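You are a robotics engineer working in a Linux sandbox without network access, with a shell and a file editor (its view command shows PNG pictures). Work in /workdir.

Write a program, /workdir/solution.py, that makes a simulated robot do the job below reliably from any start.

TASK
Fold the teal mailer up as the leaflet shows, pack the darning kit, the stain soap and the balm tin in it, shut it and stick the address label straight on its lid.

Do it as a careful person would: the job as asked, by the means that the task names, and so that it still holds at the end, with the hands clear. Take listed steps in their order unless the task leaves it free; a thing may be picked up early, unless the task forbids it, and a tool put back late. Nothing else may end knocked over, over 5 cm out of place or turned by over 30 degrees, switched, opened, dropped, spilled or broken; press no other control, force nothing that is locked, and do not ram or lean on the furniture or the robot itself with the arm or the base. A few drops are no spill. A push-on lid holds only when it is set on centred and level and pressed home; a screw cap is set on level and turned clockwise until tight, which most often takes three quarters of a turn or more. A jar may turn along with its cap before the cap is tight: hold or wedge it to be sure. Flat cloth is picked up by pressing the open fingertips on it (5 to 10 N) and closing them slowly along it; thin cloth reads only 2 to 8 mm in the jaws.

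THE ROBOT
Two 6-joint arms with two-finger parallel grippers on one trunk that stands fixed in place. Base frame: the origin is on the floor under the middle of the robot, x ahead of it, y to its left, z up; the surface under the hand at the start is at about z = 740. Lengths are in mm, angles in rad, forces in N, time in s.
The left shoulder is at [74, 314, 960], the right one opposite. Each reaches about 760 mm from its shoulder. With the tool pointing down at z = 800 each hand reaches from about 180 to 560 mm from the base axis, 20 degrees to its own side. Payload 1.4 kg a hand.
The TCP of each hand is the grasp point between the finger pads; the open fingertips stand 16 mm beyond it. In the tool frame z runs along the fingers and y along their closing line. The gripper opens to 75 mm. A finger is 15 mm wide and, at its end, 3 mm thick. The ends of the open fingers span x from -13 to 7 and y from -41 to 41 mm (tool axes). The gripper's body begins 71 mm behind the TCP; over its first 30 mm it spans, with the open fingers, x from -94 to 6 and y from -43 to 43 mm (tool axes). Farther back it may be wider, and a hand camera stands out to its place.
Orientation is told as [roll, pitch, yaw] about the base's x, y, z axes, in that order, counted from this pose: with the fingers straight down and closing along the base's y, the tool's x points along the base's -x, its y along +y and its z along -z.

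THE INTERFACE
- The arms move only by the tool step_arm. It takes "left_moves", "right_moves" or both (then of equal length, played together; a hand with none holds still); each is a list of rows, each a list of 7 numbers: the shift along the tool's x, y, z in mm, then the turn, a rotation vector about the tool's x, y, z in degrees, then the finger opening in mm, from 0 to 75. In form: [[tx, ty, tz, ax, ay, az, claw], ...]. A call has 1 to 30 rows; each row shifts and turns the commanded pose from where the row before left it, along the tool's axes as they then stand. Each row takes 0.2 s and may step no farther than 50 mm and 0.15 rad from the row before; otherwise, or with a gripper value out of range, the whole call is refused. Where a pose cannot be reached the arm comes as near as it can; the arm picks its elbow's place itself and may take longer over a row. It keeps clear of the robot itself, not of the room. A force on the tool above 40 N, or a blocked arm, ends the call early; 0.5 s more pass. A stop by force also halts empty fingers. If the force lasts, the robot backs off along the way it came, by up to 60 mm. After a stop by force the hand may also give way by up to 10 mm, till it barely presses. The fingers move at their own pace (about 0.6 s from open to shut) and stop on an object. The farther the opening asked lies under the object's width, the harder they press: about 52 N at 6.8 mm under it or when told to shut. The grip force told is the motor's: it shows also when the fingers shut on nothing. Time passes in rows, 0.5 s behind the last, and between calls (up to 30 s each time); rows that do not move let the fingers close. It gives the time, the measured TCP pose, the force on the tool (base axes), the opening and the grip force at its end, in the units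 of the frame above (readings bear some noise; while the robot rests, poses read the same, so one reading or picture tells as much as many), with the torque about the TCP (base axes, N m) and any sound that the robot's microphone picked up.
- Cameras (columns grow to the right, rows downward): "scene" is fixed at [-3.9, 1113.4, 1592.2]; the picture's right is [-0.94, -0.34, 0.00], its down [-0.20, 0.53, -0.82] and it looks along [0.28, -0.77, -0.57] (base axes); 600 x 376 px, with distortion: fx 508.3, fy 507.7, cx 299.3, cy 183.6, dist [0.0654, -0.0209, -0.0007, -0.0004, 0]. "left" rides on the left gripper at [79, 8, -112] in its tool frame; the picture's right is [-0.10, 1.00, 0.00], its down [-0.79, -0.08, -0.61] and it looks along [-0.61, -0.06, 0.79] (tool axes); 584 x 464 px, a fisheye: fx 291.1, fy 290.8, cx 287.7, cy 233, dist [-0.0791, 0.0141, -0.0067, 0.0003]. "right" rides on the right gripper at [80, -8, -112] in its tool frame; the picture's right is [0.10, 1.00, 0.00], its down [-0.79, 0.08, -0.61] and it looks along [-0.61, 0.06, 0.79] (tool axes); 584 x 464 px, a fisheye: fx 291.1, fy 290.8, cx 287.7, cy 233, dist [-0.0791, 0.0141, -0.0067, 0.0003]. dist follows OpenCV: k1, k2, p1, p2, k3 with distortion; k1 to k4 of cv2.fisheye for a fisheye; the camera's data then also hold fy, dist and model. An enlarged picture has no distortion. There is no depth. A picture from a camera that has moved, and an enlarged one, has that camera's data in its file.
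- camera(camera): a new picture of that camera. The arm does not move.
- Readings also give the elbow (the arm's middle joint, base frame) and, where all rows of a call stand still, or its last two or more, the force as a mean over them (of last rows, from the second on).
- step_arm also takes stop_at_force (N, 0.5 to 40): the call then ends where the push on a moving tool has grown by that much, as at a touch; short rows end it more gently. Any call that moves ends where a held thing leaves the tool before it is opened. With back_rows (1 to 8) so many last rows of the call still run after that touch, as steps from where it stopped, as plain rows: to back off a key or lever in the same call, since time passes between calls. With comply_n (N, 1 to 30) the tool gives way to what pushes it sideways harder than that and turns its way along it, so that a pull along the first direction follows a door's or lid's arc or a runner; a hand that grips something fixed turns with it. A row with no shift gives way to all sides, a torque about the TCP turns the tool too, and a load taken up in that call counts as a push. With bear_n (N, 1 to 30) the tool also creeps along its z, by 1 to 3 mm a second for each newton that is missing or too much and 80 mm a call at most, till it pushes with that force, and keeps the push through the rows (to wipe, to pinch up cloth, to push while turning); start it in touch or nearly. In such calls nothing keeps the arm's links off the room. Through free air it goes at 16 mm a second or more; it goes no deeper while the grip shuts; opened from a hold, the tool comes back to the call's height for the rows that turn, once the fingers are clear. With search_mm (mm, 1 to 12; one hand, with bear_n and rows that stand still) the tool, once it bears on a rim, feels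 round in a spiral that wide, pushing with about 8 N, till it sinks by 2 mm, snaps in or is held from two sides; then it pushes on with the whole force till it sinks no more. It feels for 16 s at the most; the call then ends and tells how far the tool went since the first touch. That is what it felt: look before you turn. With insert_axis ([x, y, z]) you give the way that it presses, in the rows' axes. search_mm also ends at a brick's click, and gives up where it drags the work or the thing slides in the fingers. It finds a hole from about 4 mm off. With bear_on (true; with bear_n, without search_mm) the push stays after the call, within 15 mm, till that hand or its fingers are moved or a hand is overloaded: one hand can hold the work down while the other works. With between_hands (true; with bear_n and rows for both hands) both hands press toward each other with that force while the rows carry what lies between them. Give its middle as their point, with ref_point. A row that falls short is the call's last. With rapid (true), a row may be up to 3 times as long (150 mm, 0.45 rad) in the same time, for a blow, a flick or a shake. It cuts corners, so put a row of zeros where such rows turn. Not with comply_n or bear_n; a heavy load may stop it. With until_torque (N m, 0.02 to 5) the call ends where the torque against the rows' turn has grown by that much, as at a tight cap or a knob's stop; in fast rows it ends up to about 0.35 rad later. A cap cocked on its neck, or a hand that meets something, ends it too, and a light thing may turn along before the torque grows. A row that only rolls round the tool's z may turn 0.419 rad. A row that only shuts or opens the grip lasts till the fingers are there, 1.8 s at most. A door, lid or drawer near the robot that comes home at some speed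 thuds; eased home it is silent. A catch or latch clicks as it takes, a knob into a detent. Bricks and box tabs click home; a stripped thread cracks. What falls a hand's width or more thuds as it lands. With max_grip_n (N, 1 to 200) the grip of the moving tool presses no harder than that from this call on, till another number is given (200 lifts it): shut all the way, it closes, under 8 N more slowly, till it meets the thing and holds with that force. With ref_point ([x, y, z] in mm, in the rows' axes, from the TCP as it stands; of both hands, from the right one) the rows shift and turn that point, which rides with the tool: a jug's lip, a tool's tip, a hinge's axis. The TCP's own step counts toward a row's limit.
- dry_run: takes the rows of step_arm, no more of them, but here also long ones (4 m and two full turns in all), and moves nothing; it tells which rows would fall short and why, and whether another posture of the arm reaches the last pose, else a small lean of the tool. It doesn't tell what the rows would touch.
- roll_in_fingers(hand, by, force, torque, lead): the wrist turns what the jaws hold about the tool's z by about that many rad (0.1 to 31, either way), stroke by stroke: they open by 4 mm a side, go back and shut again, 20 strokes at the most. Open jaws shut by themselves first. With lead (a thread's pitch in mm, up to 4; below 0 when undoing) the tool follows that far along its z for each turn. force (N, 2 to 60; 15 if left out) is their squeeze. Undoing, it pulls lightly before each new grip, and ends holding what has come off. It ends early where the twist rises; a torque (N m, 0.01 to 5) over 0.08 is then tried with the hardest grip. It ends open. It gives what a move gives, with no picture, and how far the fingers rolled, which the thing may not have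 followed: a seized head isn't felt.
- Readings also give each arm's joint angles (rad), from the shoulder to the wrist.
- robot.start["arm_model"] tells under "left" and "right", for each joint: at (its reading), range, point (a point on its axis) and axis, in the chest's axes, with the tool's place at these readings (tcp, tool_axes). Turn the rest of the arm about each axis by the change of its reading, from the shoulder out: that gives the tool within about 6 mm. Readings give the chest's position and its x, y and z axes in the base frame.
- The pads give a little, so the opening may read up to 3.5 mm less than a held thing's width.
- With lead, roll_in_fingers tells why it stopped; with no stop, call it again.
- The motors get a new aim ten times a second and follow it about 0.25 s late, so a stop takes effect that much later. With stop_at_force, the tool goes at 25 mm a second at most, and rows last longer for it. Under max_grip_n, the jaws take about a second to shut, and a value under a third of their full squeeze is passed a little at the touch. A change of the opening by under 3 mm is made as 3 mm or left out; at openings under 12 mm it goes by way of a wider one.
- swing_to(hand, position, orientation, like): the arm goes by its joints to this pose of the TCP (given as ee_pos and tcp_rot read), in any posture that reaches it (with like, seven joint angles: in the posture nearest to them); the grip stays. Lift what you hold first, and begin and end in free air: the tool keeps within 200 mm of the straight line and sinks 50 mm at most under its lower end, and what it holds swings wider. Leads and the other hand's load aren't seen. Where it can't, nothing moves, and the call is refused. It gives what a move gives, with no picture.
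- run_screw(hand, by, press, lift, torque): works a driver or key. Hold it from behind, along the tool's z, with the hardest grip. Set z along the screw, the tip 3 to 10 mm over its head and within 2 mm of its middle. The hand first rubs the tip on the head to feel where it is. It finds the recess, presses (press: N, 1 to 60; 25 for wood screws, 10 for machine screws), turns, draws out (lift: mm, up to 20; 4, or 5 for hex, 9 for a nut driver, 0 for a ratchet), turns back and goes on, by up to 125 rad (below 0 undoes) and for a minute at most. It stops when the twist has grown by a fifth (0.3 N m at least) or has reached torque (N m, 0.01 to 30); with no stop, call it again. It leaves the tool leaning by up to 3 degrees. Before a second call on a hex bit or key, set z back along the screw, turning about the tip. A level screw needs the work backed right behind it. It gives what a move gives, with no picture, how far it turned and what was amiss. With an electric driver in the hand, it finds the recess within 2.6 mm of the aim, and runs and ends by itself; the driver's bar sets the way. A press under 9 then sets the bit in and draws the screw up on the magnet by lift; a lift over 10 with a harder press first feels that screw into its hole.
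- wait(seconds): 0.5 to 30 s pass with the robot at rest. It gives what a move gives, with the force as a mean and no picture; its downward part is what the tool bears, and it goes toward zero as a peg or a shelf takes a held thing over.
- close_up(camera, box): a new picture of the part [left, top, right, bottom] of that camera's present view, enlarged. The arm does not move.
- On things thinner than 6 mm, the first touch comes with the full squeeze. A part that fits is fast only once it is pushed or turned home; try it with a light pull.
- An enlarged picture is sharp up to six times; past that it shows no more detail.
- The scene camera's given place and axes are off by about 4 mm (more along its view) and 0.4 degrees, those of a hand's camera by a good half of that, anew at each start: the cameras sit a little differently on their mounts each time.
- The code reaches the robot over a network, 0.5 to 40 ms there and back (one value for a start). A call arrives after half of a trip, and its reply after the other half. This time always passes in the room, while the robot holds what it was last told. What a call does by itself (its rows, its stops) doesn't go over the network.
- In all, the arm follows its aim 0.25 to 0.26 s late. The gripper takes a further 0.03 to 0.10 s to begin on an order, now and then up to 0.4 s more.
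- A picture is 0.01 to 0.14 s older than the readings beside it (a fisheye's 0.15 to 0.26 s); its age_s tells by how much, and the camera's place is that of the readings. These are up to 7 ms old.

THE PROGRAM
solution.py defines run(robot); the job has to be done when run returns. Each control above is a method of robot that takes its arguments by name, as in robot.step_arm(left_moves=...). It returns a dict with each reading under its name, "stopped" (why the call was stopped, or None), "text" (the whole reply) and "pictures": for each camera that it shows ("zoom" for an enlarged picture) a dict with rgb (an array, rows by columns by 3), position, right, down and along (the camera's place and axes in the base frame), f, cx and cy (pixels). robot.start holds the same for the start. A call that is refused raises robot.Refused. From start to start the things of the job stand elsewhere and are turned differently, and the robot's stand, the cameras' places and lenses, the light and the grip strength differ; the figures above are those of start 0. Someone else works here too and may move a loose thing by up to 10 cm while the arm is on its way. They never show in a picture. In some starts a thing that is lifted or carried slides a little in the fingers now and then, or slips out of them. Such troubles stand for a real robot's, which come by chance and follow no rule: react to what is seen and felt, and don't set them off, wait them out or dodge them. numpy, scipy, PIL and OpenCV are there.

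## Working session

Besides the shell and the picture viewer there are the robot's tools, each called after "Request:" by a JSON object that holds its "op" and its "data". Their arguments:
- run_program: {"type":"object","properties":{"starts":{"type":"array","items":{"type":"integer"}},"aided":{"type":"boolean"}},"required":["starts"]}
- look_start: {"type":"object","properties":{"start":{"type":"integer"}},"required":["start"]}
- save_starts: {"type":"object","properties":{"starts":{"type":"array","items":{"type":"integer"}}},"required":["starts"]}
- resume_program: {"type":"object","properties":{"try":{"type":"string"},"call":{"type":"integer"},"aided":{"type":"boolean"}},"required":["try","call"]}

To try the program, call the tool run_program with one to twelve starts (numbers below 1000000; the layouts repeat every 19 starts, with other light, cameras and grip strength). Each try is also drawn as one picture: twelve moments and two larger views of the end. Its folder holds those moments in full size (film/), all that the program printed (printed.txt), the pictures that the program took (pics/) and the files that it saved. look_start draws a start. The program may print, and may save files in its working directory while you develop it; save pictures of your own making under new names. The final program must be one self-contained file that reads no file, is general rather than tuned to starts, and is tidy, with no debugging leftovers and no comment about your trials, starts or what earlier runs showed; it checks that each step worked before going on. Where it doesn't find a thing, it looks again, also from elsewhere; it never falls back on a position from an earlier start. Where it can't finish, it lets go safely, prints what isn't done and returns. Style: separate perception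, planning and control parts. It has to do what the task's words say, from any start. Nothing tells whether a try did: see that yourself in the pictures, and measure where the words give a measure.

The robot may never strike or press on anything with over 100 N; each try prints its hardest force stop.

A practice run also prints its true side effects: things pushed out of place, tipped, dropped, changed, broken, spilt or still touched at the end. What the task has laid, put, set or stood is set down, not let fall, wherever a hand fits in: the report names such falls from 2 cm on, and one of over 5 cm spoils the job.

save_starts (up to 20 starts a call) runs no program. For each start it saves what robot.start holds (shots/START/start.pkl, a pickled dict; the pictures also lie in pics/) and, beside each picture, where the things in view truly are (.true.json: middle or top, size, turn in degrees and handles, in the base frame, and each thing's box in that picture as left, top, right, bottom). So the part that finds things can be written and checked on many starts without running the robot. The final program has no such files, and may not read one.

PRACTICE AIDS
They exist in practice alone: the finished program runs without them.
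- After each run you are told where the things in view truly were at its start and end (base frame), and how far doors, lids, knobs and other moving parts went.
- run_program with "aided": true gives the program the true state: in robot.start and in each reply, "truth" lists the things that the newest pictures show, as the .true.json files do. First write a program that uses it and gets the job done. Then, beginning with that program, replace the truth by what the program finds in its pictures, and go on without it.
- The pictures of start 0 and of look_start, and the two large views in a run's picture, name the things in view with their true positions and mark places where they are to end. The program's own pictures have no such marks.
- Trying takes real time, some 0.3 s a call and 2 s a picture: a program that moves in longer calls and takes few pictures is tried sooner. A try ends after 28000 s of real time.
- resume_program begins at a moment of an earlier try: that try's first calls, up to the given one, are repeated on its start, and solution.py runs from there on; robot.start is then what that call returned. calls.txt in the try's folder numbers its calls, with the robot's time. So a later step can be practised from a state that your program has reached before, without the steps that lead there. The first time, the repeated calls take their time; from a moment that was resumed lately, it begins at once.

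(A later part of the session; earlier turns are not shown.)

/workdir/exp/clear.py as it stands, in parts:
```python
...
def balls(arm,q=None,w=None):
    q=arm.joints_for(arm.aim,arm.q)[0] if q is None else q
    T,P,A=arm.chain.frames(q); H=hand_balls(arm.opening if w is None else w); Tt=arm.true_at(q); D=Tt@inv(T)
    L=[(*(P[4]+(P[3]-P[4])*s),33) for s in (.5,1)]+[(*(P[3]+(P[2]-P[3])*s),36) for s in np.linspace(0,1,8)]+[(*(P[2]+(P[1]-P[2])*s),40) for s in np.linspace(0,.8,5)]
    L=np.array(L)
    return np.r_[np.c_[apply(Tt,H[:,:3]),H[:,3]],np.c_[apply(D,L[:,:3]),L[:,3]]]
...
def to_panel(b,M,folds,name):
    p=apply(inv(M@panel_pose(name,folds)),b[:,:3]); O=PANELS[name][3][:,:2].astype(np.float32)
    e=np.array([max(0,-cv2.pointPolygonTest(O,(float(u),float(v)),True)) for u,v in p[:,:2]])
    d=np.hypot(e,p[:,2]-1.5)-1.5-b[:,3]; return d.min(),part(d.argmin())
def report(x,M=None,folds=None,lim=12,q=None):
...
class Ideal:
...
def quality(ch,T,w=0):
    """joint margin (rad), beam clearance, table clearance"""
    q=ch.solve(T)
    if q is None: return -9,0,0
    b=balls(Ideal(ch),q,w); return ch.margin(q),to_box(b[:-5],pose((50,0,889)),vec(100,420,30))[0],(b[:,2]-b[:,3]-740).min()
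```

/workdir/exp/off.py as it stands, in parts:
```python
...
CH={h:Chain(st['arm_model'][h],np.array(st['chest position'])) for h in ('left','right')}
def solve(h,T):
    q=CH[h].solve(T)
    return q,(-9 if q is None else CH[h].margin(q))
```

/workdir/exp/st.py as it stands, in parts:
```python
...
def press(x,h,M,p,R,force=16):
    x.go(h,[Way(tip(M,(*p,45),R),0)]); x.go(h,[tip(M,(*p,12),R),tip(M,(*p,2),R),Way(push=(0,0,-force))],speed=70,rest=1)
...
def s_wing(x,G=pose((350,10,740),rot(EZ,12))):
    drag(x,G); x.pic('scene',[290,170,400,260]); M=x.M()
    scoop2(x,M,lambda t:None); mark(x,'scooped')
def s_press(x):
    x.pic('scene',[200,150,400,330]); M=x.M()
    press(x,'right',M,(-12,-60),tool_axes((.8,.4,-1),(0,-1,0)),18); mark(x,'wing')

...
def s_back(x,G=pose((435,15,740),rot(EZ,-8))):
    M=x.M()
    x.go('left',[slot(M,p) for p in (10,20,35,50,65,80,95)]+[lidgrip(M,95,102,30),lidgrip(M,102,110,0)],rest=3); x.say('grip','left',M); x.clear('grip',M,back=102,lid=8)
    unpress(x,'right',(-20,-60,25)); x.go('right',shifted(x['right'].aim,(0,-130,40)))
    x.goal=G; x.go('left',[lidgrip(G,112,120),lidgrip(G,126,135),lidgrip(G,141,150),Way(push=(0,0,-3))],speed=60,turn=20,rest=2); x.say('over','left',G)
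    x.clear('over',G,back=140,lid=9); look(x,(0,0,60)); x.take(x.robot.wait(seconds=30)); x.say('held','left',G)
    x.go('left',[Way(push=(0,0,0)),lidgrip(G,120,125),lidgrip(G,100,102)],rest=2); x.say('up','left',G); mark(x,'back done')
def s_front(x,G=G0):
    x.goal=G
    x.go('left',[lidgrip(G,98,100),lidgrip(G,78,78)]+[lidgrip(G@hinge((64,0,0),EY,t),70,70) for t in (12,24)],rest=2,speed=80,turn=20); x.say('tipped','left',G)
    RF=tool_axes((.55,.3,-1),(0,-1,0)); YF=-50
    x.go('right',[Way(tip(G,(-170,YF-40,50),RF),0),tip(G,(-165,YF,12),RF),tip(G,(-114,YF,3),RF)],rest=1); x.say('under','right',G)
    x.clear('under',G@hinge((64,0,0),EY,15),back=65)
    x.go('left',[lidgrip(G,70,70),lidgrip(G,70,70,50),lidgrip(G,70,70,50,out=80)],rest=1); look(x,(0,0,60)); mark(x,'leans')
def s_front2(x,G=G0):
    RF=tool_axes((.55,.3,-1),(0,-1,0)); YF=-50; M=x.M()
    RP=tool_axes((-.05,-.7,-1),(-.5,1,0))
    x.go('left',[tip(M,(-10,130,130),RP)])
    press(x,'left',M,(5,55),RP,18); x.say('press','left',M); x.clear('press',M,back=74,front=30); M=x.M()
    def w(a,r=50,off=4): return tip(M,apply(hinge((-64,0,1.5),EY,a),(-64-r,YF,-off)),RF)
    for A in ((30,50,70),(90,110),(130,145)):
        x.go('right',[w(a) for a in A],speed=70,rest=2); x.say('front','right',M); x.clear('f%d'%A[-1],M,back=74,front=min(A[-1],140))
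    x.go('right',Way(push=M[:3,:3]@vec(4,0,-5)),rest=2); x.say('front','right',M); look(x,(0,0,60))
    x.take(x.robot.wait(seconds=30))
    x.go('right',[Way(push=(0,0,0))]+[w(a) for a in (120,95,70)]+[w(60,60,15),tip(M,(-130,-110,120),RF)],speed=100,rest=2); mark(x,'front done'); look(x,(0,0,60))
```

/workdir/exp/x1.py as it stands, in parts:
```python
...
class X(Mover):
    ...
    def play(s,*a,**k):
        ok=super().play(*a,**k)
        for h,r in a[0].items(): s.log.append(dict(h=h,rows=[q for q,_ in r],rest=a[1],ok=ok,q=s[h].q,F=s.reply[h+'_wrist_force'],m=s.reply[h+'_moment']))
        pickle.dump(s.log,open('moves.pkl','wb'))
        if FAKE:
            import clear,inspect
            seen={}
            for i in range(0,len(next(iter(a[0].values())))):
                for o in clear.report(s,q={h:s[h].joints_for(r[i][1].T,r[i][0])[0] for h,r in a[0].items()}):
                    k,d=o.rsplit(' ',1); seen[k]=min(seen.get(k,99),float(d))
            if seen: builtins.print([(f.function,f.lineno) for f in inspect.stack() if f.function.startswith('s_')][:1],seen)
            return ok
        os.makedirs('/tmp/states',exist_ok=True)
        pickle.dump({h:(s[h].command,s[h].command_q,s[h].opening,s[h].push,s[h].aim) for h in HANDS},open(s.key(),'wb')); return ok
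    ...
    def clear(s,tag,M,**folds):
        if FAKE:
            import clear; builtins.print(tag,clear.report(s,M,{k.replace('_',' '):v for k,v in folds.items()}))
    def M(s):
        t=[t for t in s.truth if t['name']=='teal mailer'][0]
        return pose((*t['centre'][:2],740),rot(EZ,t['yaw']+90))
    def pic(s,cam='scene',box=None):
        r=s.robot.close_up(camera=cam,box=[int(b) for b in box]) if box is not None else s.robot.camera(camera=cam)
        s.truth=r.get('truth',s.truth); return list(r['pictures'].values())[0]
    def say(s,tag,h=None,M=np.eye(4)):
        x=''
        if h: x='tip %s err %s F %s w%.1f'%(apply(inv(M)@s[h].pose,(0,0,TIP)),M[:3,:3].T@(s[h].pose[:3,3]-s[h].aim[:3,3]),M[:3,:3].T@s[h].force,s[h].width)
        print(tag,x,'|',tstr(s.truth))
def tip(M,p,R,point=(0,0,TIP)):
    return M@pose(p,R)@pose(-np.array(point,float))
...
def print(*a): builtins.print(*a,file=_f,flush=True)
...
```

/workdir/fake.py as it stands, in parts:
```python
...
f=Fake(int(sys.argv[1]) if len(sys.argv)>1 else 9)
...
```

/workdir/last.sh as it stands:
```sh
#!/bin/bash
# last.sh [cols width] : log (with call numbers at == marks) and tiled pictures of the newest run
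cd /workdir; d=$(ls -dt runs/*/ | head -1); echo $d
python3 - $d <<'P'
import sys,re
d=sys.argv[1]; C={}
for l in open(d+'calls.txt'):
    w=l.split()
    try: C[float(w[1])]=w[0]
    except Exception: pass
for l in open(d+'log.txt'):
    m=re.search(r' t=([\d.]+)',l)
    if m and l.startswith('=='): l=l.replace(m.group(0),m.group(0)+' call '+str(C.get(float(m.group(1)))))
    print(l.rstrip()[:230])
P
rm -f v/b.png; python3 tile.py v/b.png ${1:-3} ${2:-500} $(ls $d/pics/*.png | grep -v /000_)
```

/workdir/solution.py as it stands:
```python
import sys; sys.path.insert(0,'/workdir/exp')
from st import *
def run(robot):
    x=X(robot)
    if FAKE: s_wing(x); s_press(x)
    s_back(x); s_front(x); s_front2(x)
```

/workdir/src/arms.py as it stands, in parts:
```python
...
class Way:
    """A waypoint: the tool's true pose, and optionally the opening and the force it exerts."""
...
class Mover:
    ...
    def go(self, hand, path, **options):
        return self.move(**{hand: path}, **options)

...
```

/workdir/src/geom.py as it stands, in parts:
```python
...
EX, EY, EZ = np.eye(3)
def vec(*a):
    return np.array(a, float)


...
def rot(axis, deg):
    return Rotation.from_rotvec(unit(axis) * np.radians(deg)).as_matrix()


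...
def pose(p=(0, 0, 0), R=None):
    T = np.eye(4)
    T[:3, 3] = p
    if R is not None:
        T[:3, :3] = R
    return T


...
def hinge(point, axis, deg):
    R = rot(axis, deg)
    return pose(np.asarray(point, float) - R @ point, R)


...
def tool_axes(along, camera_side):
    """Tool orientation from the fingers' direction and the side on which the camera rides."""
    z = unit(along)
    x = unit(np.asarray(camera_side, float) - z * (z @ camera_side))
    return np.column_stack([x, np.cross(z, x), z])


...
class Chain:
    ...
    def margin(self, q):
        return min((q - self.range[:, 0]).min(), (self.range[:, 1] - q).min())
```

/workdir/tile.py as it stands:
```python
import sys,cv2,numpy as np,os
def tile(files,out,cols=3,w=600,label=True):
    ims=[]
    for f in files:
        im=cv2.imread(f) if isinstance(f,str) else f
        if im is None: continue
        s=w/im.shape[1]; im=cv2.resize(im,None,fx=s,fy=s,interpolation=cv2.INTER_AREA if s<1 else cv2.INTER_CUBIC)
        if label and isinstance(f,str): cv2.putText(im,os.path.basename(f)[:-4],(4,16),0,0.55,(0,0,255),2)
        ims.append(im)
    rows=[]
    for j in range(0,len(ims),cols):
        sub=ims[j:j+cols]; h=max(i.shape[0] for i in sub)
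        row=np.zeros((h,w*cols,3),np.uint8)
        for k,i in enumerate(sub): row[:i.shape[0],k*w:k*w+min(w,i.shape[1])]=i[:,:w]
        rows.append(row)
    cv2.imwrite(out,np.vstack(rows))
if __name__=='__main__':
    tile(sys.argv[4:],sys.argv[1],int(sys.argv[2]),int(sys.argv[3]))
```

View /workdir/runs/029_start9/film.png

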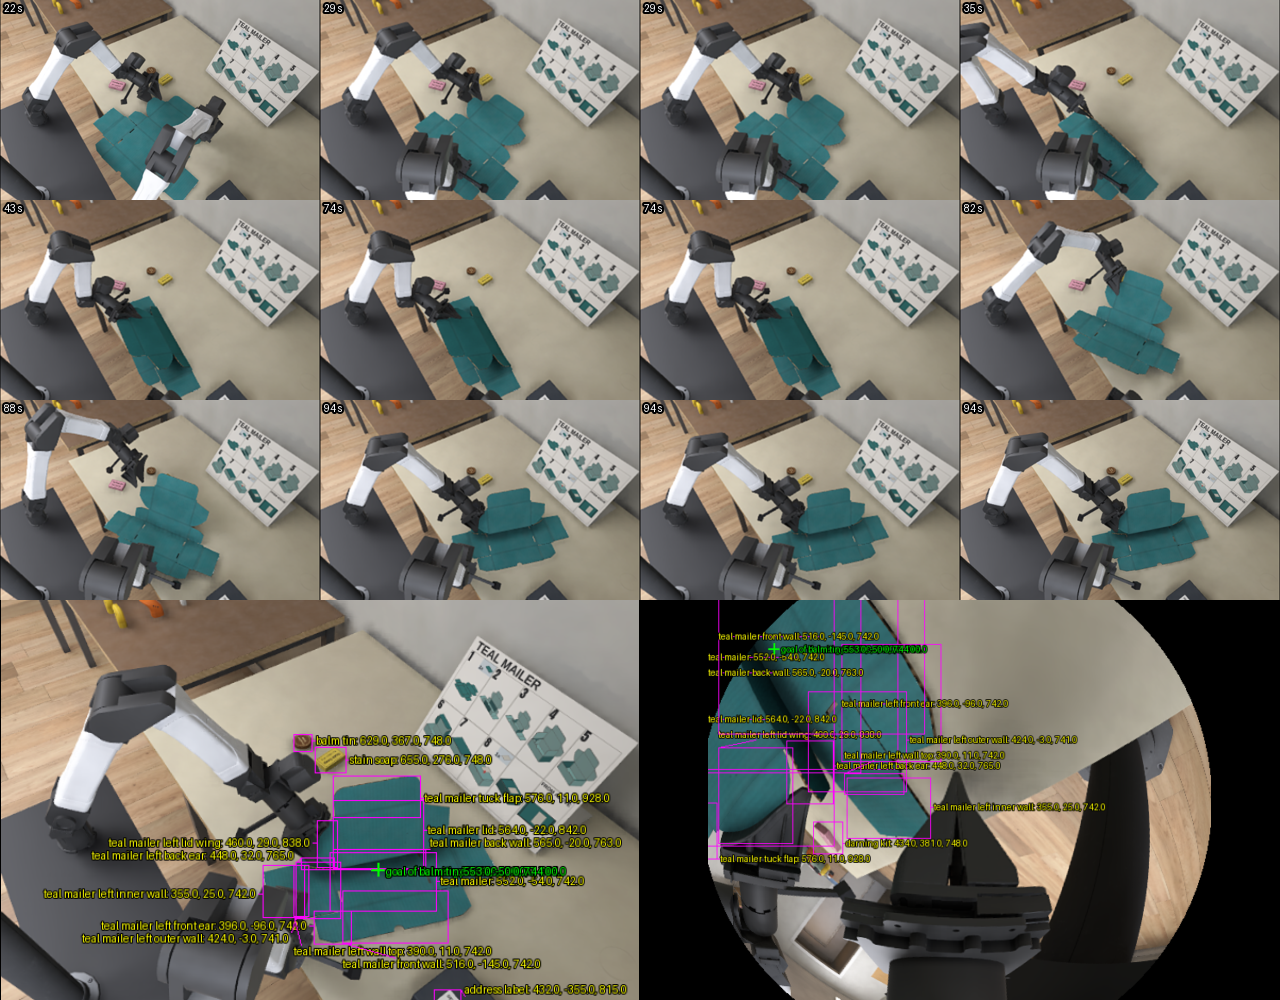

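```bash
cd /workdir && cat exp/clear.py && cat fake.py && cat src/geom.py && python3 lay.py >/dev/null 2>&1; ls v
```

```text
from mailer import *
import cv2
def hand_balls(w):
    B=[]
    for s in (1,-1):
        for z,x0,t in ((-15,-30,9),(-28,-46,13),(-42,-66,17),(-58,-90,22)):
            for x in np.linspace(7-t/2,x0+t/2,max(2,int((7-x0)/t)+1)): B.append((x,s*(w/2+t/2)*(1 if w<40 else (w/2+t*.35)/(w/2+t/2)),z,t/2))
    B+=[(x,y,-86,16) for x in (-80,-56,-32,-9) for y in (-28,0,28)]
    B+=[(-44,0,z,31) for z in (-115,-140,-166)]+[(-75,0,-166,30)]
    B+=[(79,0,-112,19),(25,0,-100,6),(50,0,-106,6)]
    return np.array(B,float)
def balls(arm,q=None,w=None):
    q=arm.joints_for(arm.aim,arm.q)[0] if q is None else q
    T,P,A=arm.chain.frames(q); H=hand_balls(arm.opening if w is None else w); Tt=arm.true_at(q); D=Tt@inv(T)
    L=[(*(P[4]+(P[3]-P[4])*s),33) for s in (.5,1)]+[(*(P[3]+(P[2]-P[3])*s),36) for s in np.linspace(0,1,8)]+[(*(P[2]+(P[1]-P[2])*s),40) for s in np.linspace(0,.8,5)]
    L=np.array(L)
    return np.r_[np.c_[apply(Tt,H[:,:3]),H[:,3]],np.c_[apply(D,L[:,:3]),L[:,3]]]
def part(i):
    n=len(hand_balls(0)); return 'finger' if i<n-19 else 'body' if i<n-7 else 'motor' if i<n-3 else 'cam' if i<n else 'wrist' if i<n+3 else 'arm'
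def between(a,b):
    d=np.linalg.norm(a[:,None,:3]-b[None,:,:3],axis=2)-a[:,None,3]-b[None,:,3]; i,j=np.unravel_index(d.argmin(),d.shape); return d[i,j],part(i)+'-'+part(j)
def to_box(b,T,half):
    p=np.abs(apply(inv(T),b[:,:3]))-half; d=np.linalg.norm(np.maximum(p,0),axis=1)+np.minimum(p.max(1),0)-b[:,3]; return d.min(),part(d.argmin())
def to_panel(b,M,folds,name):
    p=apply(inv(M@panel_pose(name,folds)),b[:,:3]); O=PANELS[name][3][:,:2].astype(np.float32)
    e=np.array([max(0,-cv2.pointPolygonTest(O,(float(u),float(v)),True)) for u,v in p[:,:2]])
    d=np.hypot(e,p[:,2]-1.5)-1.5-b[:,3]; return d.min(),part(d.argmin())
def report(x,M=None,folds=None,lim=12,q=None):
    B={h:balls(x[h],None if q is None else q.get(h)) for h in SIDE}; o=[]
    d,p=between(B['left'],B['right'])
    if d<lim+8: o.append('arms %s %.0f'%(p,d))
    for h,b in B.items():
        d,p=to_box(b[:-5],pose((50,0,889)),vec(100,420,30))
        if d<lim: o.append('%s %s beam %.0f'%(h,p,d))
        d=b[:,2]-b[:,3]-740
        if d.min()<3: o.append('%s %s table %.0f'%(h,part(d.argmin()),d.min()))
        for n in PANELS if folds is not None else ():
            d,p=to_panel(b,M,folds,n)
            if d<(lim if p!='finger' else 2): o.append('%s %s/%s %.0f'%(h,p,n,d))
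    return o

class Ideal:
    def __init__(s,ch): s.chain=ch; s.opening=0
    def true_at(s,q): return s.chain.fk(q)
def quality(ch,T,w=0):
    """joint margin (rad), beam clearance, table clearance"""
    q=ch.solve(T)
    if q is None: return -9,0,0
    b=balls(Ideal(ch),q,w); return ch.margin(q),to_box(b[:-5],pose((50,0,889)),vec(100,420,30))[0],(b[:,2]-b[:,3]-740).min()
"""offline kinematic check of solution.py (no physics)"""
import sys,pickle,json,runpy,os,numpy as np
sys.path.insert(0,'/workdir/src')
from geom import *
class Fake:
    def __init__(s,n):
        s.start=pickle.load(open(f'/workdir/shots/{n}/start.pkl','rb')); st=s.start
        st['truth']=json.load(open(f'/workdir/shots/{n}/pics/000_scene.true.json'))['things']
        s.ch={h:Chain(st['arm_model'][h],np.array(st['chest position'])) for h in('left','right')}
        s.r=dict(st); s.T={h:pose(st[h+'_ee_pos'],from_rpy(st[h+'_tcp_rot'])) for h in s.ch}; s.q={h:np.array(st[h+'_joint angles'])[Chain.USED] for h in s.ch}; s.n=0; s.t=0
    def step_arm(s,left_moves=None,right_moves=None,**k):
        s.n+=1; s.t+=.5+.2*len(left_moves or right_moves)
        for h,rows in(('left',left_moves),('right',right_moves)):
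            for r in rows or []:
                assert np.linalg.norm(r[:3])<=50 and np.linalg.norm(r[3:6])<=8.59,r
                s.T[h]=s.T[h]@pose(r[:3],exp_rot(np.radians(r[3:6]))); s.q[h]=s.ch[h].ik(s.T[h],s.q[h])[0]; s.r[h+'_gripper_width']=r[6]
            s.r[h+'_ee_pos']=s.T[h][:3,3]; s.r[h+'_tcp_rot']=to_rpy(s.T[h][:3,:3]); s.r[h+'_joint angles']=np.insert(s.q[h],2,0)
        s.r['time_s']=s.t
        return dict(s.r)
    def wait(s,**k): return dict(s.r)
    def camera(s,camera,**k): s.n+=1; return {'pictures':{camera:s.start['pictures'][camera]}}
    close_up=camera
os.makedirs('/tmp/fake',exist_ok=True); os.chdir('/tmp/fake')
f=Fake(int(sys.argv[1]) if len(sys.argv)>1 else 9)
try: runpy.run_path('/workdir/solution.py')['run'](f); print('ok',f.n,'calls',round(f.t),'s')
except Exception as e:
    import traceback; tb=[t for t in traceback.extract_tb(e.__traceback__) if 'arms.py' not in t.filename][1:]
    print('FAIL',repr(e),[(os.path.basename(t.filename),t.lineno) for t in tb])
import numpy as np
from scipy.spatial.transform import Rotation

DOWN = np.diag([-1.0, 1.0, -1.0])
EX, EY, EZ = np.eye(3)


def vec(*a):
    return np.array(a, float)


def unit(v):
    return np.asarray(v, float) / np.linalg.norm(v)


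def rot(axis, deg):
    return Rotation.from_rotvec(unit(axis) * np.radians(deg)).as_matrix()


def rotvec(R):
    return Rotation.from_matrix(R).as_rotvec()


def exp_rot(w):
    a = np.sqrt(w[0] ** 2 + w[1] ** 2 + w[2] ** 2)
    K = np.array([[0, -w[2], w[1]], [w[2], 0, -w[0]], [-w[1], w[0], 0]])
    if a < 1e-9:
        return np.eye(3) + K
    return np.eye(3) + np.sin(a) / a * K + (1 - np.cos(a)) / a ** 2 * K @ K


def pose(p=(0, 0, 0), R=None):
    T = np.eye(4)
    T[:3, 3] = p
    if R is not None:
        T[:3, :3] = R
    return T


def inv(T):
    return pose(-T[:3, :3].T @ T[:3, 3], T[:3, :3].T)


def apply(T, P):
    return np.asarray(P, float) @ T[:3, :3].T + T[:3, 3]


def shifted(T, d):
    return pose(T[:3, 3] + d, T[:3, :3])


def hinge(point, axis, deg):
    R = rot(axis, deg)
    return pose(np.asarray(point, float) - R @ point, R)


def blend(A, B, s):
    w = rotvec(A[:3, :3].T @ B[:3, :3])
    return pose(A[:3, 3] + s * (B[:3, 3] - A[:3, 3]), A[:3, :3] @ exp_rot(s * w))


def gap(A, B):
    """Distance (mm) and angle (degrees) between two poses."""
    return (np.linalg.norm(A[:3, 3] - B[:3, 3]),
            np.degrees(np.linalg.norm(rotvec(A[:3, :3].T @ B[:3, :3]))))


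def heading(T):
    return np.degrees(np.arctan2(T[1, 0], T[0, 0]))


def wrap(deg, period=360.0):
    return (deg + period / 2) % period - period / 2


def tool_axes(along, camera_side):
    """Tool orientation from the fingers' direction and the side on which the camera rides."""
    z = unit(along)
    x = unit(np.asarray(camera_side, float) - z * (z @ camera_side))
    return np.column_stack([x, np.cross(z, x), z])


def from_rpy(rpy):
    return Rotation.from_euler('xyz', rpy).as_matrix() @ DOWN


def to_rpy(R):
    return Rotation.from_matrix(R @ DOWN).as_euler('xyz')


class Chain:
    """Forward and inverse kinematics of one arm, from the model that the robot tells."""
    USED = [0, 1, 3, 4, 5, 6]

    def __init__(self, model, chest):
        def pick(key):
            return np.array(model[key], float)[self.USED]
        self.at, self.range = pick('at'), pick('range')
        self.point = pick('point') + chest
        self.axis = pick('axis') / np.linalg.norm(pick('axis'), axis=1)[:, None]
        axes = Rotation.from_matrix(np.array(model['tool_axes']).T).as_matrix()
        self.home = pose(np.array(model['tcp']) + chest, axes)

    def solve(self, T):
        """Joint angles for pose T in closed form (limits not applied), or None where it is too far."""
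        P, A = self.point, self.axis
        z0, z = self.home[:3, 2], T[:3, 2]
        wrist0 = P[5] + z0 * (z0 @ (P[4] - P[5]))
        wrist = apply(T @ inv(self.home), wrist0)
        out0 = np.cross(A[1], EZ)
        out0 *= np.sign(out0 @ (wrist0 - P[0]))
        out = unit((wrist - P[0]) * (1, 1, 0))

        def planar(v, ahead=out0):
            return complex(v @ ahead, v[2])
        upper, fore, hand = planar(P[2] - P[1]), planar(P[3] - P[2]), planar(wrist0 - P[3])
        pitch = np.angle(planar(z, out) / planar(z0))
        span = planar(wrist - P[0], out) - planar(P[1] - P[0]) - hand * np.exp(1j * pitch)
        c = (abs(upper) ** 2 + abs(span) ** 2 - abs(fore) ** 2) / (2 * abs(upper) * abs(span))
        if abs(c) > 1:
            return None
        elbow = abs(upper) * np.exp(1j * (np.angle(span) + np.arccos(c)))
        turns = np.diff([0, np.angle(elbow / upper), np.angle((span - elbow) / fore), pitch])
        side = np.cross(out0, EZ)
        change = np.zeros(6)
        change[0] = np.arctan2(np.cross(out0, out)[2], out0 @ out) * A[0][2]
        change[1:4] = turns * np.sign(A[1:4] @ side)
        rest = exp_rot(-side * pitch) @ exp_rot(-A[0] * change[0]) @ T[:3, :3]
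        change[4] = np.arctan2(np.cross(z0, rest[:, 2]) @ A[4], z0 @ rest[:, 2])
        x0, x = self.home[:3, 0], exp_rot(-A[4] * change[4]) @ rest[:, 0]
        change[5] = np.arctan2(np.cross(x0, x) @ A[5], x0 @ x)
        middle = self.range.mean(1)
        return middle + wrap(self.at + change - middle, 2 * np.pi)

    def frames(self, q):
        """Tool pose, and a point on and the direction of each joint's axis."""
        R, t = np.eye(3), np.zeros(3)
        points, axes = np.empty((6, 3)), np.empty((6, 3))
        for i in range(6):
            points[i], axes[i] = R @ self.point[i] + t, R @ self.axis[i]
            R = R @ exp_rot(self.axis[i] * (q[i] - self.at[i]))
            t = points[i] - R @ self.point[i]
        return pose(t, R) @ self.home, points, axes

    def fk(self, q):
        return self.frames(q)[0]

    def jacobian(self, q):
        T, points, axes = self.frames(q)
        return T, np.vstack([np.cross(axes, T[:3, 3] - points).T, axes.T])

    def ik(self, T, q0, steps=40):
        """Joint angles (limits not applied) nearest to q0 for pose T, and the remaining error."""
        q = np.array(q0, float)
        weight = vec(1, 1, 1, 200, 200, 200)
        for _ in range(steps):
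            now, J = self.jacobian(q)
            e = np.r_[T[:3, 3] - now[:3, 3], rotvec(T[:3, :3] @ now[:3, :3].T)] * weight
            if np.linalg.norm(e) < 0.05:
                break
            J = J * weight[:, None]
            dq = np.linalg.solve(J.T @ J + 30 * np.eye(6), J.T @ e)
            q += dq * min(1.0, 0.4 / np.abs(dq).max())
        return q, np.linalg.norm(e)

    def margin(self, q):
        return min((q - self.range[:, 0]).min(), (self.range[:, 1] - q).min())
a.png
b.png
scenes0.png
scenes1.png
```

View /workdir/v/a.png

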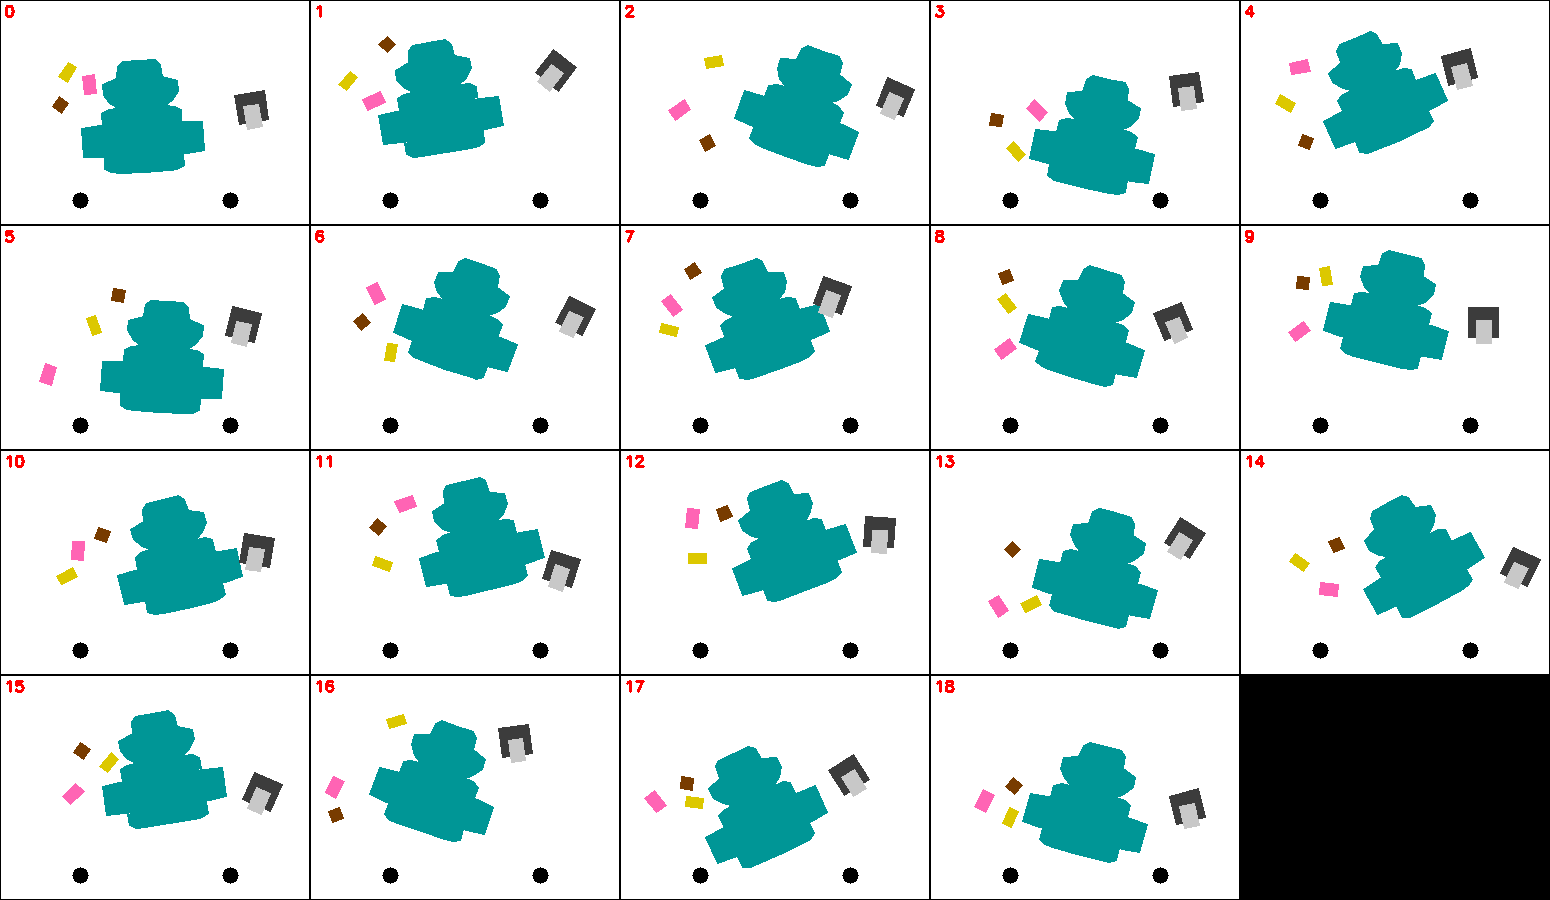

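```bash
cd /workdir && python3 - <<'E'
import re
s=open('exp/x1.py').read()
s=s.replace("for o in clear.report(s,q={","for o in clear.report(s,getattr(s,'goal',None),getattr(s,'folds',None),lim=6,q={")
s=s.replace("    def M(s):\n","    def fold(s,**f): s.folds=None if not f else {**(getattr(s,'folds',None) or {}),**{k.replace('_',' '):v for k,v in f.items()}}\n    def M(s):\n")
open('exp/x1.py','w').write(s)
s=open('exp/st.py').read()
s=s.replace("""    x.go('left',[tip(M,(-10,130,130),RP)])
    press(x,'left',M,(5,55),RP,18); x.say('press','left',M); x.clear('press',M,back=74,front=30); M=x.M()
""","""    x.fold(back=76)
    x.go('left',[Way(tip(M,(40,230,130),RP),0),tip(M,(-25,160,90),RP),tip(M,(-15,70,50),RP)])
    press(x,'left',M,(-5,55),RP,18); x.say('press','left',M); x.clear('press',M,back=74,front=30); M=x.M()
""")
open('exp/st.py','w').write(s)
E
python3 fake.py
```

```text
grip ['left finger/lid -3', 'left finger/tuck -1', 'left finger/left wing -3']
over ['left finger/lid -3', 'left finger/tuck -1', 'left finger/left wing -3']
under ['left finger/lid 0', 'left finger/tuck -1', 'left finger/left wing -6', 'right finger/front 0']
press ['left body/lid 12', 'right finger/front -2']
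f70 ['left body/lid 12']
f110 ['left body/lid 12']
f145 ['left finger/front -2', 'left body/lid 12']
ok 39 calls 72 s
```

```bash
cd /workdir && cat > solution.py <<'E'
import sys; sys.path.insert(0,'/workdir/exp')
from st import *
def run(robot):
    x=X(robot)
    if FAKE: s_wing(x); s_press(x); s_back(x); s_front(x)
    x.pic('scene',[200,150,400,330])
    s_front2(x)
E
sed -i 's/RF=tool_axes((.55,.3,-1),(0,-1,0)); YF=-50; M=x.M()/RF=tool_axes((.55,.3,-1),(0,-1,0)); YF=-50; M=x.M()/' exp/st.py; python3 fake.py | tail -1
```

```text
ok 40 calls 72 s
```

Request:
{"op": "resume_program", "data": {"try": "029_start9", "call": 30, "aided": true}}

```text
start 9: the program ran to its end; ended at 136 s after 12 calls; force stops 0; side effects: care parcel is still touched; picture: runs/030_start9/film.png
truly, at the start (base frame, mm): teal mailer middle [436.0, 37.0, 741.0], turned -104.0 degrees; darning kit middle [434.0, 381.0, 748.0], turned -53.0 degrees; teal mailer inside top [440.0, 36.0, 743.0], turned -104.0 degrees; stain soap middle [655.0, 276.0, 748.0], turned -172.0 degrees; balm tin middle [629.0, 367.0, 748.0], turned 85.0 degrees; address label middle [432.0, -355.0, 815.0], turned -90.0 degrees; teal mailer left front ear middle [373.0, 185.0, 741.0], turned to -0.0 degrees (shut 90.0, open 0.0); label feeder middle [470.0, -354.0, 777.0], turned -90.0 degrees; teal mailer left wall top middle [478.0, 207.0, 741.0], turned to 0.0 degrees (shut 90.0, open 0.0); teal mailer left inner wall middle [486.0, 243.0, 741.0], turned to 0.0 degrees (shut 90.0, open 0.0); teal mailer left outer wall middle [469.0, 171.0, 741.0], turned to 0.0 degrees (shut 90.0, open 0.0); teal mailer front wall middle [341.0, 60.0, 741.0], turned to 0.0 degrees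 (shut 90.0, open 0.0); teal mailer right inner wall middle [385.0, -168.0, 741.0], turned to 0.0 degrees (shut 90.0, open 0.0); teal mailer left back ear middle [560.0, 139.0, 741.0], turned to 0.0 degrees (shut 90.0, open 0.0); teal mailer right wall top middle [394.0, -133.0, 741.0], turned to 0.0 degrees (shut 90.0, open 0.0); teal mailer right front ear middle [311.0, -65.0, 741.0], turned to -0.0 degrees (shut 90.0, open 0.0)
truly, at the end (base frame, mm): teal mailer middle [437.0, 0.0, 741.0], turned -59.0 degrees; teal mailer inside top [440.0, 2.0, 743.0], turned -59.0 degrees; stain soap middle [655.0, 276.0, 748.0], turned -172.0 degrees; balm tin middle [629.0, 367.0, 748.0], turned 85.0 degrees; address label middle [432.0, -355.0, 815.0], turned -90.0 degrees; teal mailer left outer wall middle [366.0, 118.0, 742.0], turned to 0.5 degrees (shut 90.0, open 0.0); teal mailer left back ear middle [432.0, 148.0, 773.0], turned to 0.0 degrees (shut 90.0, open 0.0); teal mailer back wall middle [499.0, 38.0, 774.0], turned to 74.7 degrees (shut 90.0, open 0.0); teal mailer left wall top middle [346.0, 150.0, 742.0], turned to 0.2 degrees (shut 90.0, open 0.0); teal mailer left front ear middle [287.0, 60.0, 743.0], turned to 1.2 degrees (shut 90.0, open 0.0); teal mailer front wall middle [353.0, -50.0, 742.0], turned to 1.1 degrees (shut 90.0, open 0.0); teal mailer right front ear middle [420.0, -160.0, 743.0], turned to 1.0 degrees (shut 90.0, open 0.0); teal mailer left inner wall middle [327.0, 181.0, 743.0], turned to 0.0 degrees (shut 90.0, open 0.0); teal mailer left lid wing middle [458.0, 150.0, 869.0], turned to 5.7 degrees (shut 90.0, open 0.0); teal mailer lid middle [520.0, 50.0, 868.0], turned to 0.7 degrees (shut 90.0, open 0.0); teal mailer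 right outer wall middle [508.0, -118.0, 741.0], turned to -0.0 degrees (shut 90.0, open 0.0)
truly, parts that move: teal mailer left front ear turns from 90 (shut) to 0 (open) degrees: -0 at the start, -0 to 1.4 on the way, 1.2 at the end; teal mailer left wall top turns from 90 (shut) to 0 (open) degrees: 0 at the start, 0 to 0.2 on the way, 0.2 at the end; teal mailer left inner wall turns from 90 (shut) to 0 (open) degrees: 0 at the start, 0 to 0 on the way, 0 at the end; teal mailer left outer wall turns from 90 (shut) to 0 (open) degrees: 0 at the start, -0.1 to 1.5 on the way, 0.5 at the end; teal mailer front wall turns from 90 (shut) to 0 (open) degrees: 0 at the start, 0 to 5.5 on the way, 1.1 at the end; teal mailer right inner wall turns from 90 (shut) to 0 (open) degrees: 0 at the start, 0 to 0.6 on the way, 0.6 at the end; teal mailer left back ear turns from 90 (shut) to 0 (open) degrees: 0 at the start, -7 to 0.1 on the way, 0 at the end; teal mailer right wall top turns from 90 (shut) to 0 (open) degrees: 0 at the start, 0 to 0.8 on the way, 0.6 at the end
```

```bash
cd /workdir && ./last.sh 3 500
```

```text
runs/030_start9/
press tip [-1.9 56.   4.2] err [2.9 0.9 2.2] F [-0.6  3.2 20. ] w0.0 | [436.0, 0.0, 741.0] 31 t0 B=74.7 F=5.5 L=0.7 lfe=1.2 lo=0.6 lw=5.7 rfe=1.1
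front tip [-86.4 -49.4  43.9] err [-0.1  0.7 -2.7] F [-0.9  0.4 -0.7] w0.0 | [436.0, 0.0, 741.0] 31 t0 B=74.7 F=1.1 lfe=1.2 lo=0.5 lw=5.7 rfe=1.1
front tip [-51.8 -49.2  50.9] err [0.2 0.8 0.5] F [-1.8  0.1  0.6] w0.0 | [436.0, 0.0, 741.0] 31 t0 B=74.7 F=1.1 lfe=1.2 lo=0.5 rfe=1 rt=0.6
front tip [-27.7 -49.4  34.3] err [-1.4  0.7 -0.3] F [-2.6  0.5  1. ] w0.0 | [437.0, 0.0, 741.0] 31 t0 B=74.7 F=1.1 lfe=1.2 lo=0.5 rbe=-1.2 rfe=1 rt=0.6
front tip [-20.5 -49.6  32.5] err [ 5.5  0.5 -2.3] F [-1.   0.3  1.2] w0.0 | [437.0, 0.0, 741.0] 31 t0 B=74.7 F=1.1 lfe=1.2 lo=0.5 rbe=-1.2 rfe=1 rt=0.6
== front done t=135.8 call 42 [437.0, 0.0, 741.0] 31 t0 B=74.7 F=1.1 L=0.7 lfe=1.2 lo=0.5 lw=5.7 rfe=1
```

View /workdir/v/b.png

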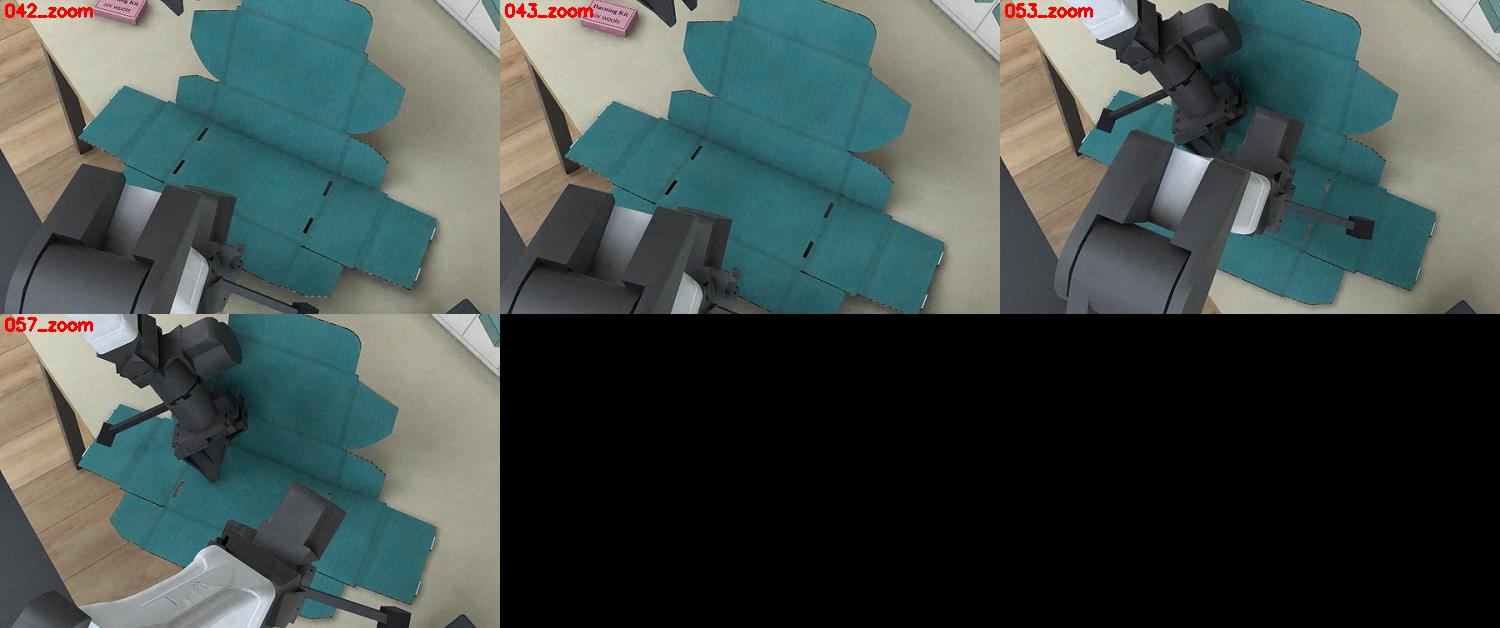

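```bash
cd /workdir
cat exp/off.py | head -30; cat > /tmp/s1.py <<'E'
import sys; sys.path.insert(0,'/workdir/exp'); sys.path.insert(0,'/workdir/src')
from off import CH
from clear import *
import itertools
np.set_printoptions(precision=2,suppress=True)
def fgrip(M,F,b,cam,Y=-60,r=32):
    W=M@hinge((-64,0,1.5),EY,F)
    z=vec(np.cos(np.radians(b)),np.sin(np.radians(b)),0)
    return W@pose((-64-r,Y,1.5),tool_axes(z,(0,cam,0)))@pose((0,0,-16))
def lidgrip(M,B,phi,b=33):
    L=M@hinge((64,0,1.5),EY,-B)@hinge((132.5,0,1.5),EY,B-phi)
    return L@pose((194,76,0),rot(EZ,-b)@rot(EX,-90)@tool_axes((0,0,-1),(-1,0,0)))@pose((0,0,-16))
ch=CH['right']
for b,cam,Y in itertools.product((20,35,50),(1,-1),(-40,-70)):
  res=[]
  for xx,hh in itertools.product((340,380,420),(-10,10,30)):
    M=pose((xx,0,740),rot(EZ,hh)); o=[]
    for F in (90,138):
        T=fgrip(M,F,b,cam,Y); q=ch.solve(T)
        if q is None: o.append(-9); o.append(-9); continue
        bl=balls(Ideal(ch),q,3); f={'front':F,'back':75}
        d=min(to_panel(bl,M,f,n)[0] for n in ('back','lid','right wing','right back ear','base','right outer','right inner','tuck'))
        o+= [ch.margin(q),d]
    res.append('%d/%d:%.1f,%.1f,%d'%(xx,hh,o[0],o[2],min(o[1],o[3])))
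  print(b,cam,Y,' '.join(res))
print('handover')
for t,xx,hh in itertools.product((45,55,65),(320,360,400),(0,15,30)):
    M=pose((xx,0,740),rot(EZ,hh))@hinge((64,0,0),EY,t)
    print(t,xx,hh,np.array(quality(CH['left'],lidgrip(M,70,70))),[round(quality(ch,fgrip(M,0,b,c))[0],2) for b in (20,35,50) for c in (1,-1)])
E
python3 /tmp/s1.py
```

```text
import sys,pickle,numpy as np
sys.path.insert(0,'/workdir/src')
from geom import *
np.set_printoptions(precision=2,suppress=True,linewidth=200)
st=pickle.load(open('/workdir/shots/9/start.pkl','rb'))
CH={h:Chain(st['arm_model'][h],np.array(st['chest position'])) for h in ('left','right')}
def solve(h,T):
    q=CH[h].solve(T)
    return q,(-9 if q is None else CH[h].margin(q))
20 1 -40 340/-10:-0.4,-0.0,-32 340/10:0.1,0.1,-21 340/30:0.6,-0.4,-18 380/-10:-0.3,0.0,-30 380/10:0.2,-0.1,-21 380/30:0.6,-9.0,-9 420/-10:-0.3,0.0,-29 420/10:0.2,-9.0,-9 420/30:0.7,-9.0,-9
20 1 -70 340/-10:-0.4,0.0,-27 340/10:0.2,0.1,-12 340/30:0.7,-0.4,-1 380/-10:-0.3,0.1,-25 380/10:0.3,-0.1,-11 380/30:0.7,-9.0,-9 420/-10:-0.2,0.1,-24 420/10:0.3,-9.0,-9 420/30:0.7,-9.0,-9
20 -1 -40 340/-10:0.9,0.3,-36 340/10:0.9,-0.1,-30 340/30:0.7,-9.0,-9 380/-10:1.0,0.1,-33 380/10:1.0,-9.0,-9 380/30:0.6,-9.0,-9 420/-10:1.1,-0.2,-30 420/10:1.0,-9.0,-9 420/30:0.5,-9.0,-9
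20 -1 -70 340/-10:0.8,0.4,-32 340/10:0.8,-0.1,-30 340/30:0.6,-9.0,-9 380/-10:0.9,0.2,-30 380/10:1.0,-9.0,-9 380/30:0.5,-9.0,-9 420/-10:1.0,-0.1,-30 420/10:0.9,-9.0,-9 420/30:0.5,-9.0,-9
35 1 -40 340/-10:-0.4,-0.1,-11 340/10:0.2,0.2,-14 340/30:0.7,-0.2,1 380/-10:-0.3,-0.1,-12 380/10:0.3,0.1,-13 380/30:0.8,-9.0,-9 420/-10:-0.2,-0.0,-13 420/10:0.3,-0.2,-12 420/30:0.7,-9.0,-9
35 1 -70 340/-10:-0.3,0.0,3 340/10:0.3,0.2,3 340/30:0.8,-0.3,3 380/-10:-0.2,0.0,3 380/10:0.4,0.0,3 380/30:0.8,-9.0,-9 420/-10:-0.2,0.1,3 420/10:0.4,-0.2,3 420/30:0.6,-9.0,-9
35 -1 -40 340/-10:0.6,0.6,-31 340/10:0.7,0.1,-29 340/30:0.5,-9.0,-9 380/-10:0.7,0.5,-29 380/10:0.9,-0.2,-29 380/30:0.5,-9.0,-9 420/-10:0.9,0.3,-29 420/10:0.9,-9.0,-9 420/30:0.4,-9.0,-9
35 -1 -70 340/-10:0.5,0.6,-29 340/10:0.7,0.1,-29 340/30:0.4,-9.0,-9 380/-10:0.7,0.5,-29 380/10:0.9,-0.2,-29 380/30:0.4,-9.0,-9 420/-10:0.8,0.3,-29 420/10:0.8,-9.0,-9 420/30:0.3,-9.0,-9
50 1 -40 340/-10:-0.4,-0.4,-14 340/10:0.3,0.4,-14 340/30:0.7,-0.1,-14 380/-10:-0.4,-0.3,-14 380/10:0.3,0.2,-14 380/30:0.7,-0.5,-14 420/-10:-0.3,-0.2,-14 420/10:0.4,0.0,-14 420/30:0.6,-9.0,-9
50 1 -70 340/-10:-0.3,-0.1,-14 340/10:0.4,0.3,-14 340/30:0.7,-0.2,-14 380/-10:-0.2,-0.1,-14 380/10:0.5,0.2,-14 380/30:0.6,-9.0,-9 420/-10:-0.2,-0.0,-14 420/10:0.5,-0.0,-14 420/30:0.4,-9.0,-9
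50 -1 -40 340/-10:0.4,0.4,-20 340/10:0.6,0.3,-28 340/30:0.3,-0.4,-20 380/-10:0.5,0.4,-20 380/10:0.7,0.1,-27 380/30:0.3,-9.0,-9 420/-10:0.7,0.4,-21 420/10:0.7,-0.3,-26 420/30:0.2,-9.0,-9
50 -1 -70 340/-10:0.3,0.4,-15 340/10:0.6,0.2,-15 340/30:0.2,-0.5,-15 380/-10:0.5,0.4,-15 380/10:0.7,-0.0,-15 380/30:0.2,-9.0,-9 420/-10:0.6,0.4,-15 420/10:0.7,-0.3,-15 420/30:0.1,-9.0,-9
handover
45 320 0 [-9  0  0] [np.float64(-0.16), np.float64(0.41), np.float64(-0.01), np.float64(0.18), np.float64(0.01), np.float64(0.01)]
45 320 15 [-9  0  0] [np.float64(0.13), np.float64(0.27), np.float64(0.15), np.float64(0.14), np.float64(0.26), np.float64(0.1)]
45 320 30 [  0.21 195.08  37.16] [np.float64(0.3), np.float64(0.25), np.float64(0.44), np.float64(0.25), np.float64(0.47), np.float64(0.25)]
45 360 0 [-9  0  0] [np.float64(-0.04), np.float64(0.45), np.float64(0.11), np.float64(0.25), np.float64(0.16), np.float64(0.12)]
45 360 15 [-9  0  0] [np.float64(0.26), np.float64(0.35), np.float64(0.31), np.float64(0.25), np.float64(0.43), np.float64(0.24)]
45 360 30 [  0.21 184.52  37.17] [np.float64(0.46), np.float64(0.37), np.float64(0.61), np.float64(0.4), np.float64(0.46), np.float64(0.17)]
45 400 0 [-9  0  0] [np.float64(0.05), np.float64(0.53), np.float64(0.16), np.float64(0.35), np.float64(0.22), np.float64(0.24)]
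45 400 15 [-9  0  0] [np.float64(0.38), np.float64(0.45), np.float64(0.47), np.float64(0.38), np.float64(0.59), np.float64(0.4)]
45 400 30 [  0.19 168.81  37.17] [np.float64(0.62), np.float64(0.5), np.float64(0.71), np.float64(0.36), np.float64(0.46), np.float64(0.1)]
55 320 0 [-9  0  0] [np.float64(-0.12), np.float64(0.58), np.float64(0.03), np.float64(0.37), np.float64(0.12), np.float64(0.21)]
55 320 15 [-9  0  0] [np.float64(0.26), np.float64(0.52), np.float64(0.39), np.float64(0.4), np.float64(0.46), np.float64(0.35)]
55 320 30 [  0.09 172.29   6.39] [np.float64(0.58), np.float64(0.55), np.float64(0.68), np.float64(0.49), np.float64(0.53), np.float64(0.27)]
55 360 0 [-9  0  0] [np.float64(-0.02), np.float64(0.65), np.float64(0.1), np.float64(0.46), np.float64(0.17), np.float64(0.33)]
55 360 15 [-9  0  0] [np.float64(0.33), np.float64(0.62), np.float64(0.45), np.float64(0.53), np.float64(0.56), np.float64(0.5)]
55 360 30 [ -0.21 156.3    6.39] [np.float64(0.65), np.float64(0.58), np.float64(0.79), np.float64(0.42), np.float64(0.53), np.float64(0.19)]
55 400 0 [-9  0  0] [np.float64(0.05), np.float64(0.75), np.float64(0.15), np.float64(0.58), np.float64(0.2), np.float64(0.46)]
55 400 15 [-9  0  0] [np.float64(0.38), np.float64(0.73), np.float64(0.48), np.float64(0.66), np.float64(0.59), np.float64(0.61)]
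55 400 30 [-9  0  0] [np.float64(0.69), np.float64(0.51), np.float64(0.78), np.float64(0.36), np.float64(0.53), np.float64(0.13)]
65 320 0 [-9  0  0] [np.float64(-0.07), np.float64(0.79), np.float64(0.05), np.float64(0.6), np.float64(0.11), np.float64(0.44)]
65 320 15 [-9  0  0] [np.float64(0.28), np.float64(0.8), np.float64(0.4), np.float64(0.69), np.float64(0.51), np.float64(0.63)]
65 320 30 [-9  0  0] [np.float64(0.6), np.float64(0.64), np.float64(0.74), np.float64(0.49), np.float64(0.59), np.float64(0.29)]
65 360 0 [-9  0  0] [np.float64(0.01), np.float64(0.9), np.float64(0.11), np.float64(0.71), np.float64(0.16), np.float64(0.57)]
65 360 15 [-9  0  0] [np.float64(0.34), np.float64(0.88), np.float64(0.45), np.float64(0.77), np.float64(0.56), np.float64(0.67)]
65 360 30 [-9  0  0] [np.float64(0.64), np.float64(0.57), np.float64(0.79), np.float64(0.43), np.float64(0.59), np.float64(0.22)]
65 400 0 [-9  0  0] [np.float64(0.07), np.float64(1.02), np.float64(0.15), np.float64(0.84), np.float64(0.2), np.float64(0.72)]
65 400 15 [-9  0  0] [np.float64(0.38), np.float64(0.82), np.float64(0.48), np.float64(0.72), np.float64(0.59), np.float64(0.61)]
65 400 30 [-9  0  0] [np.float64(0.68), np.float64(0.51), np.float64(0.82), np.float64(0.37), np.float64(0.59), np.float64(0.16)]
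```

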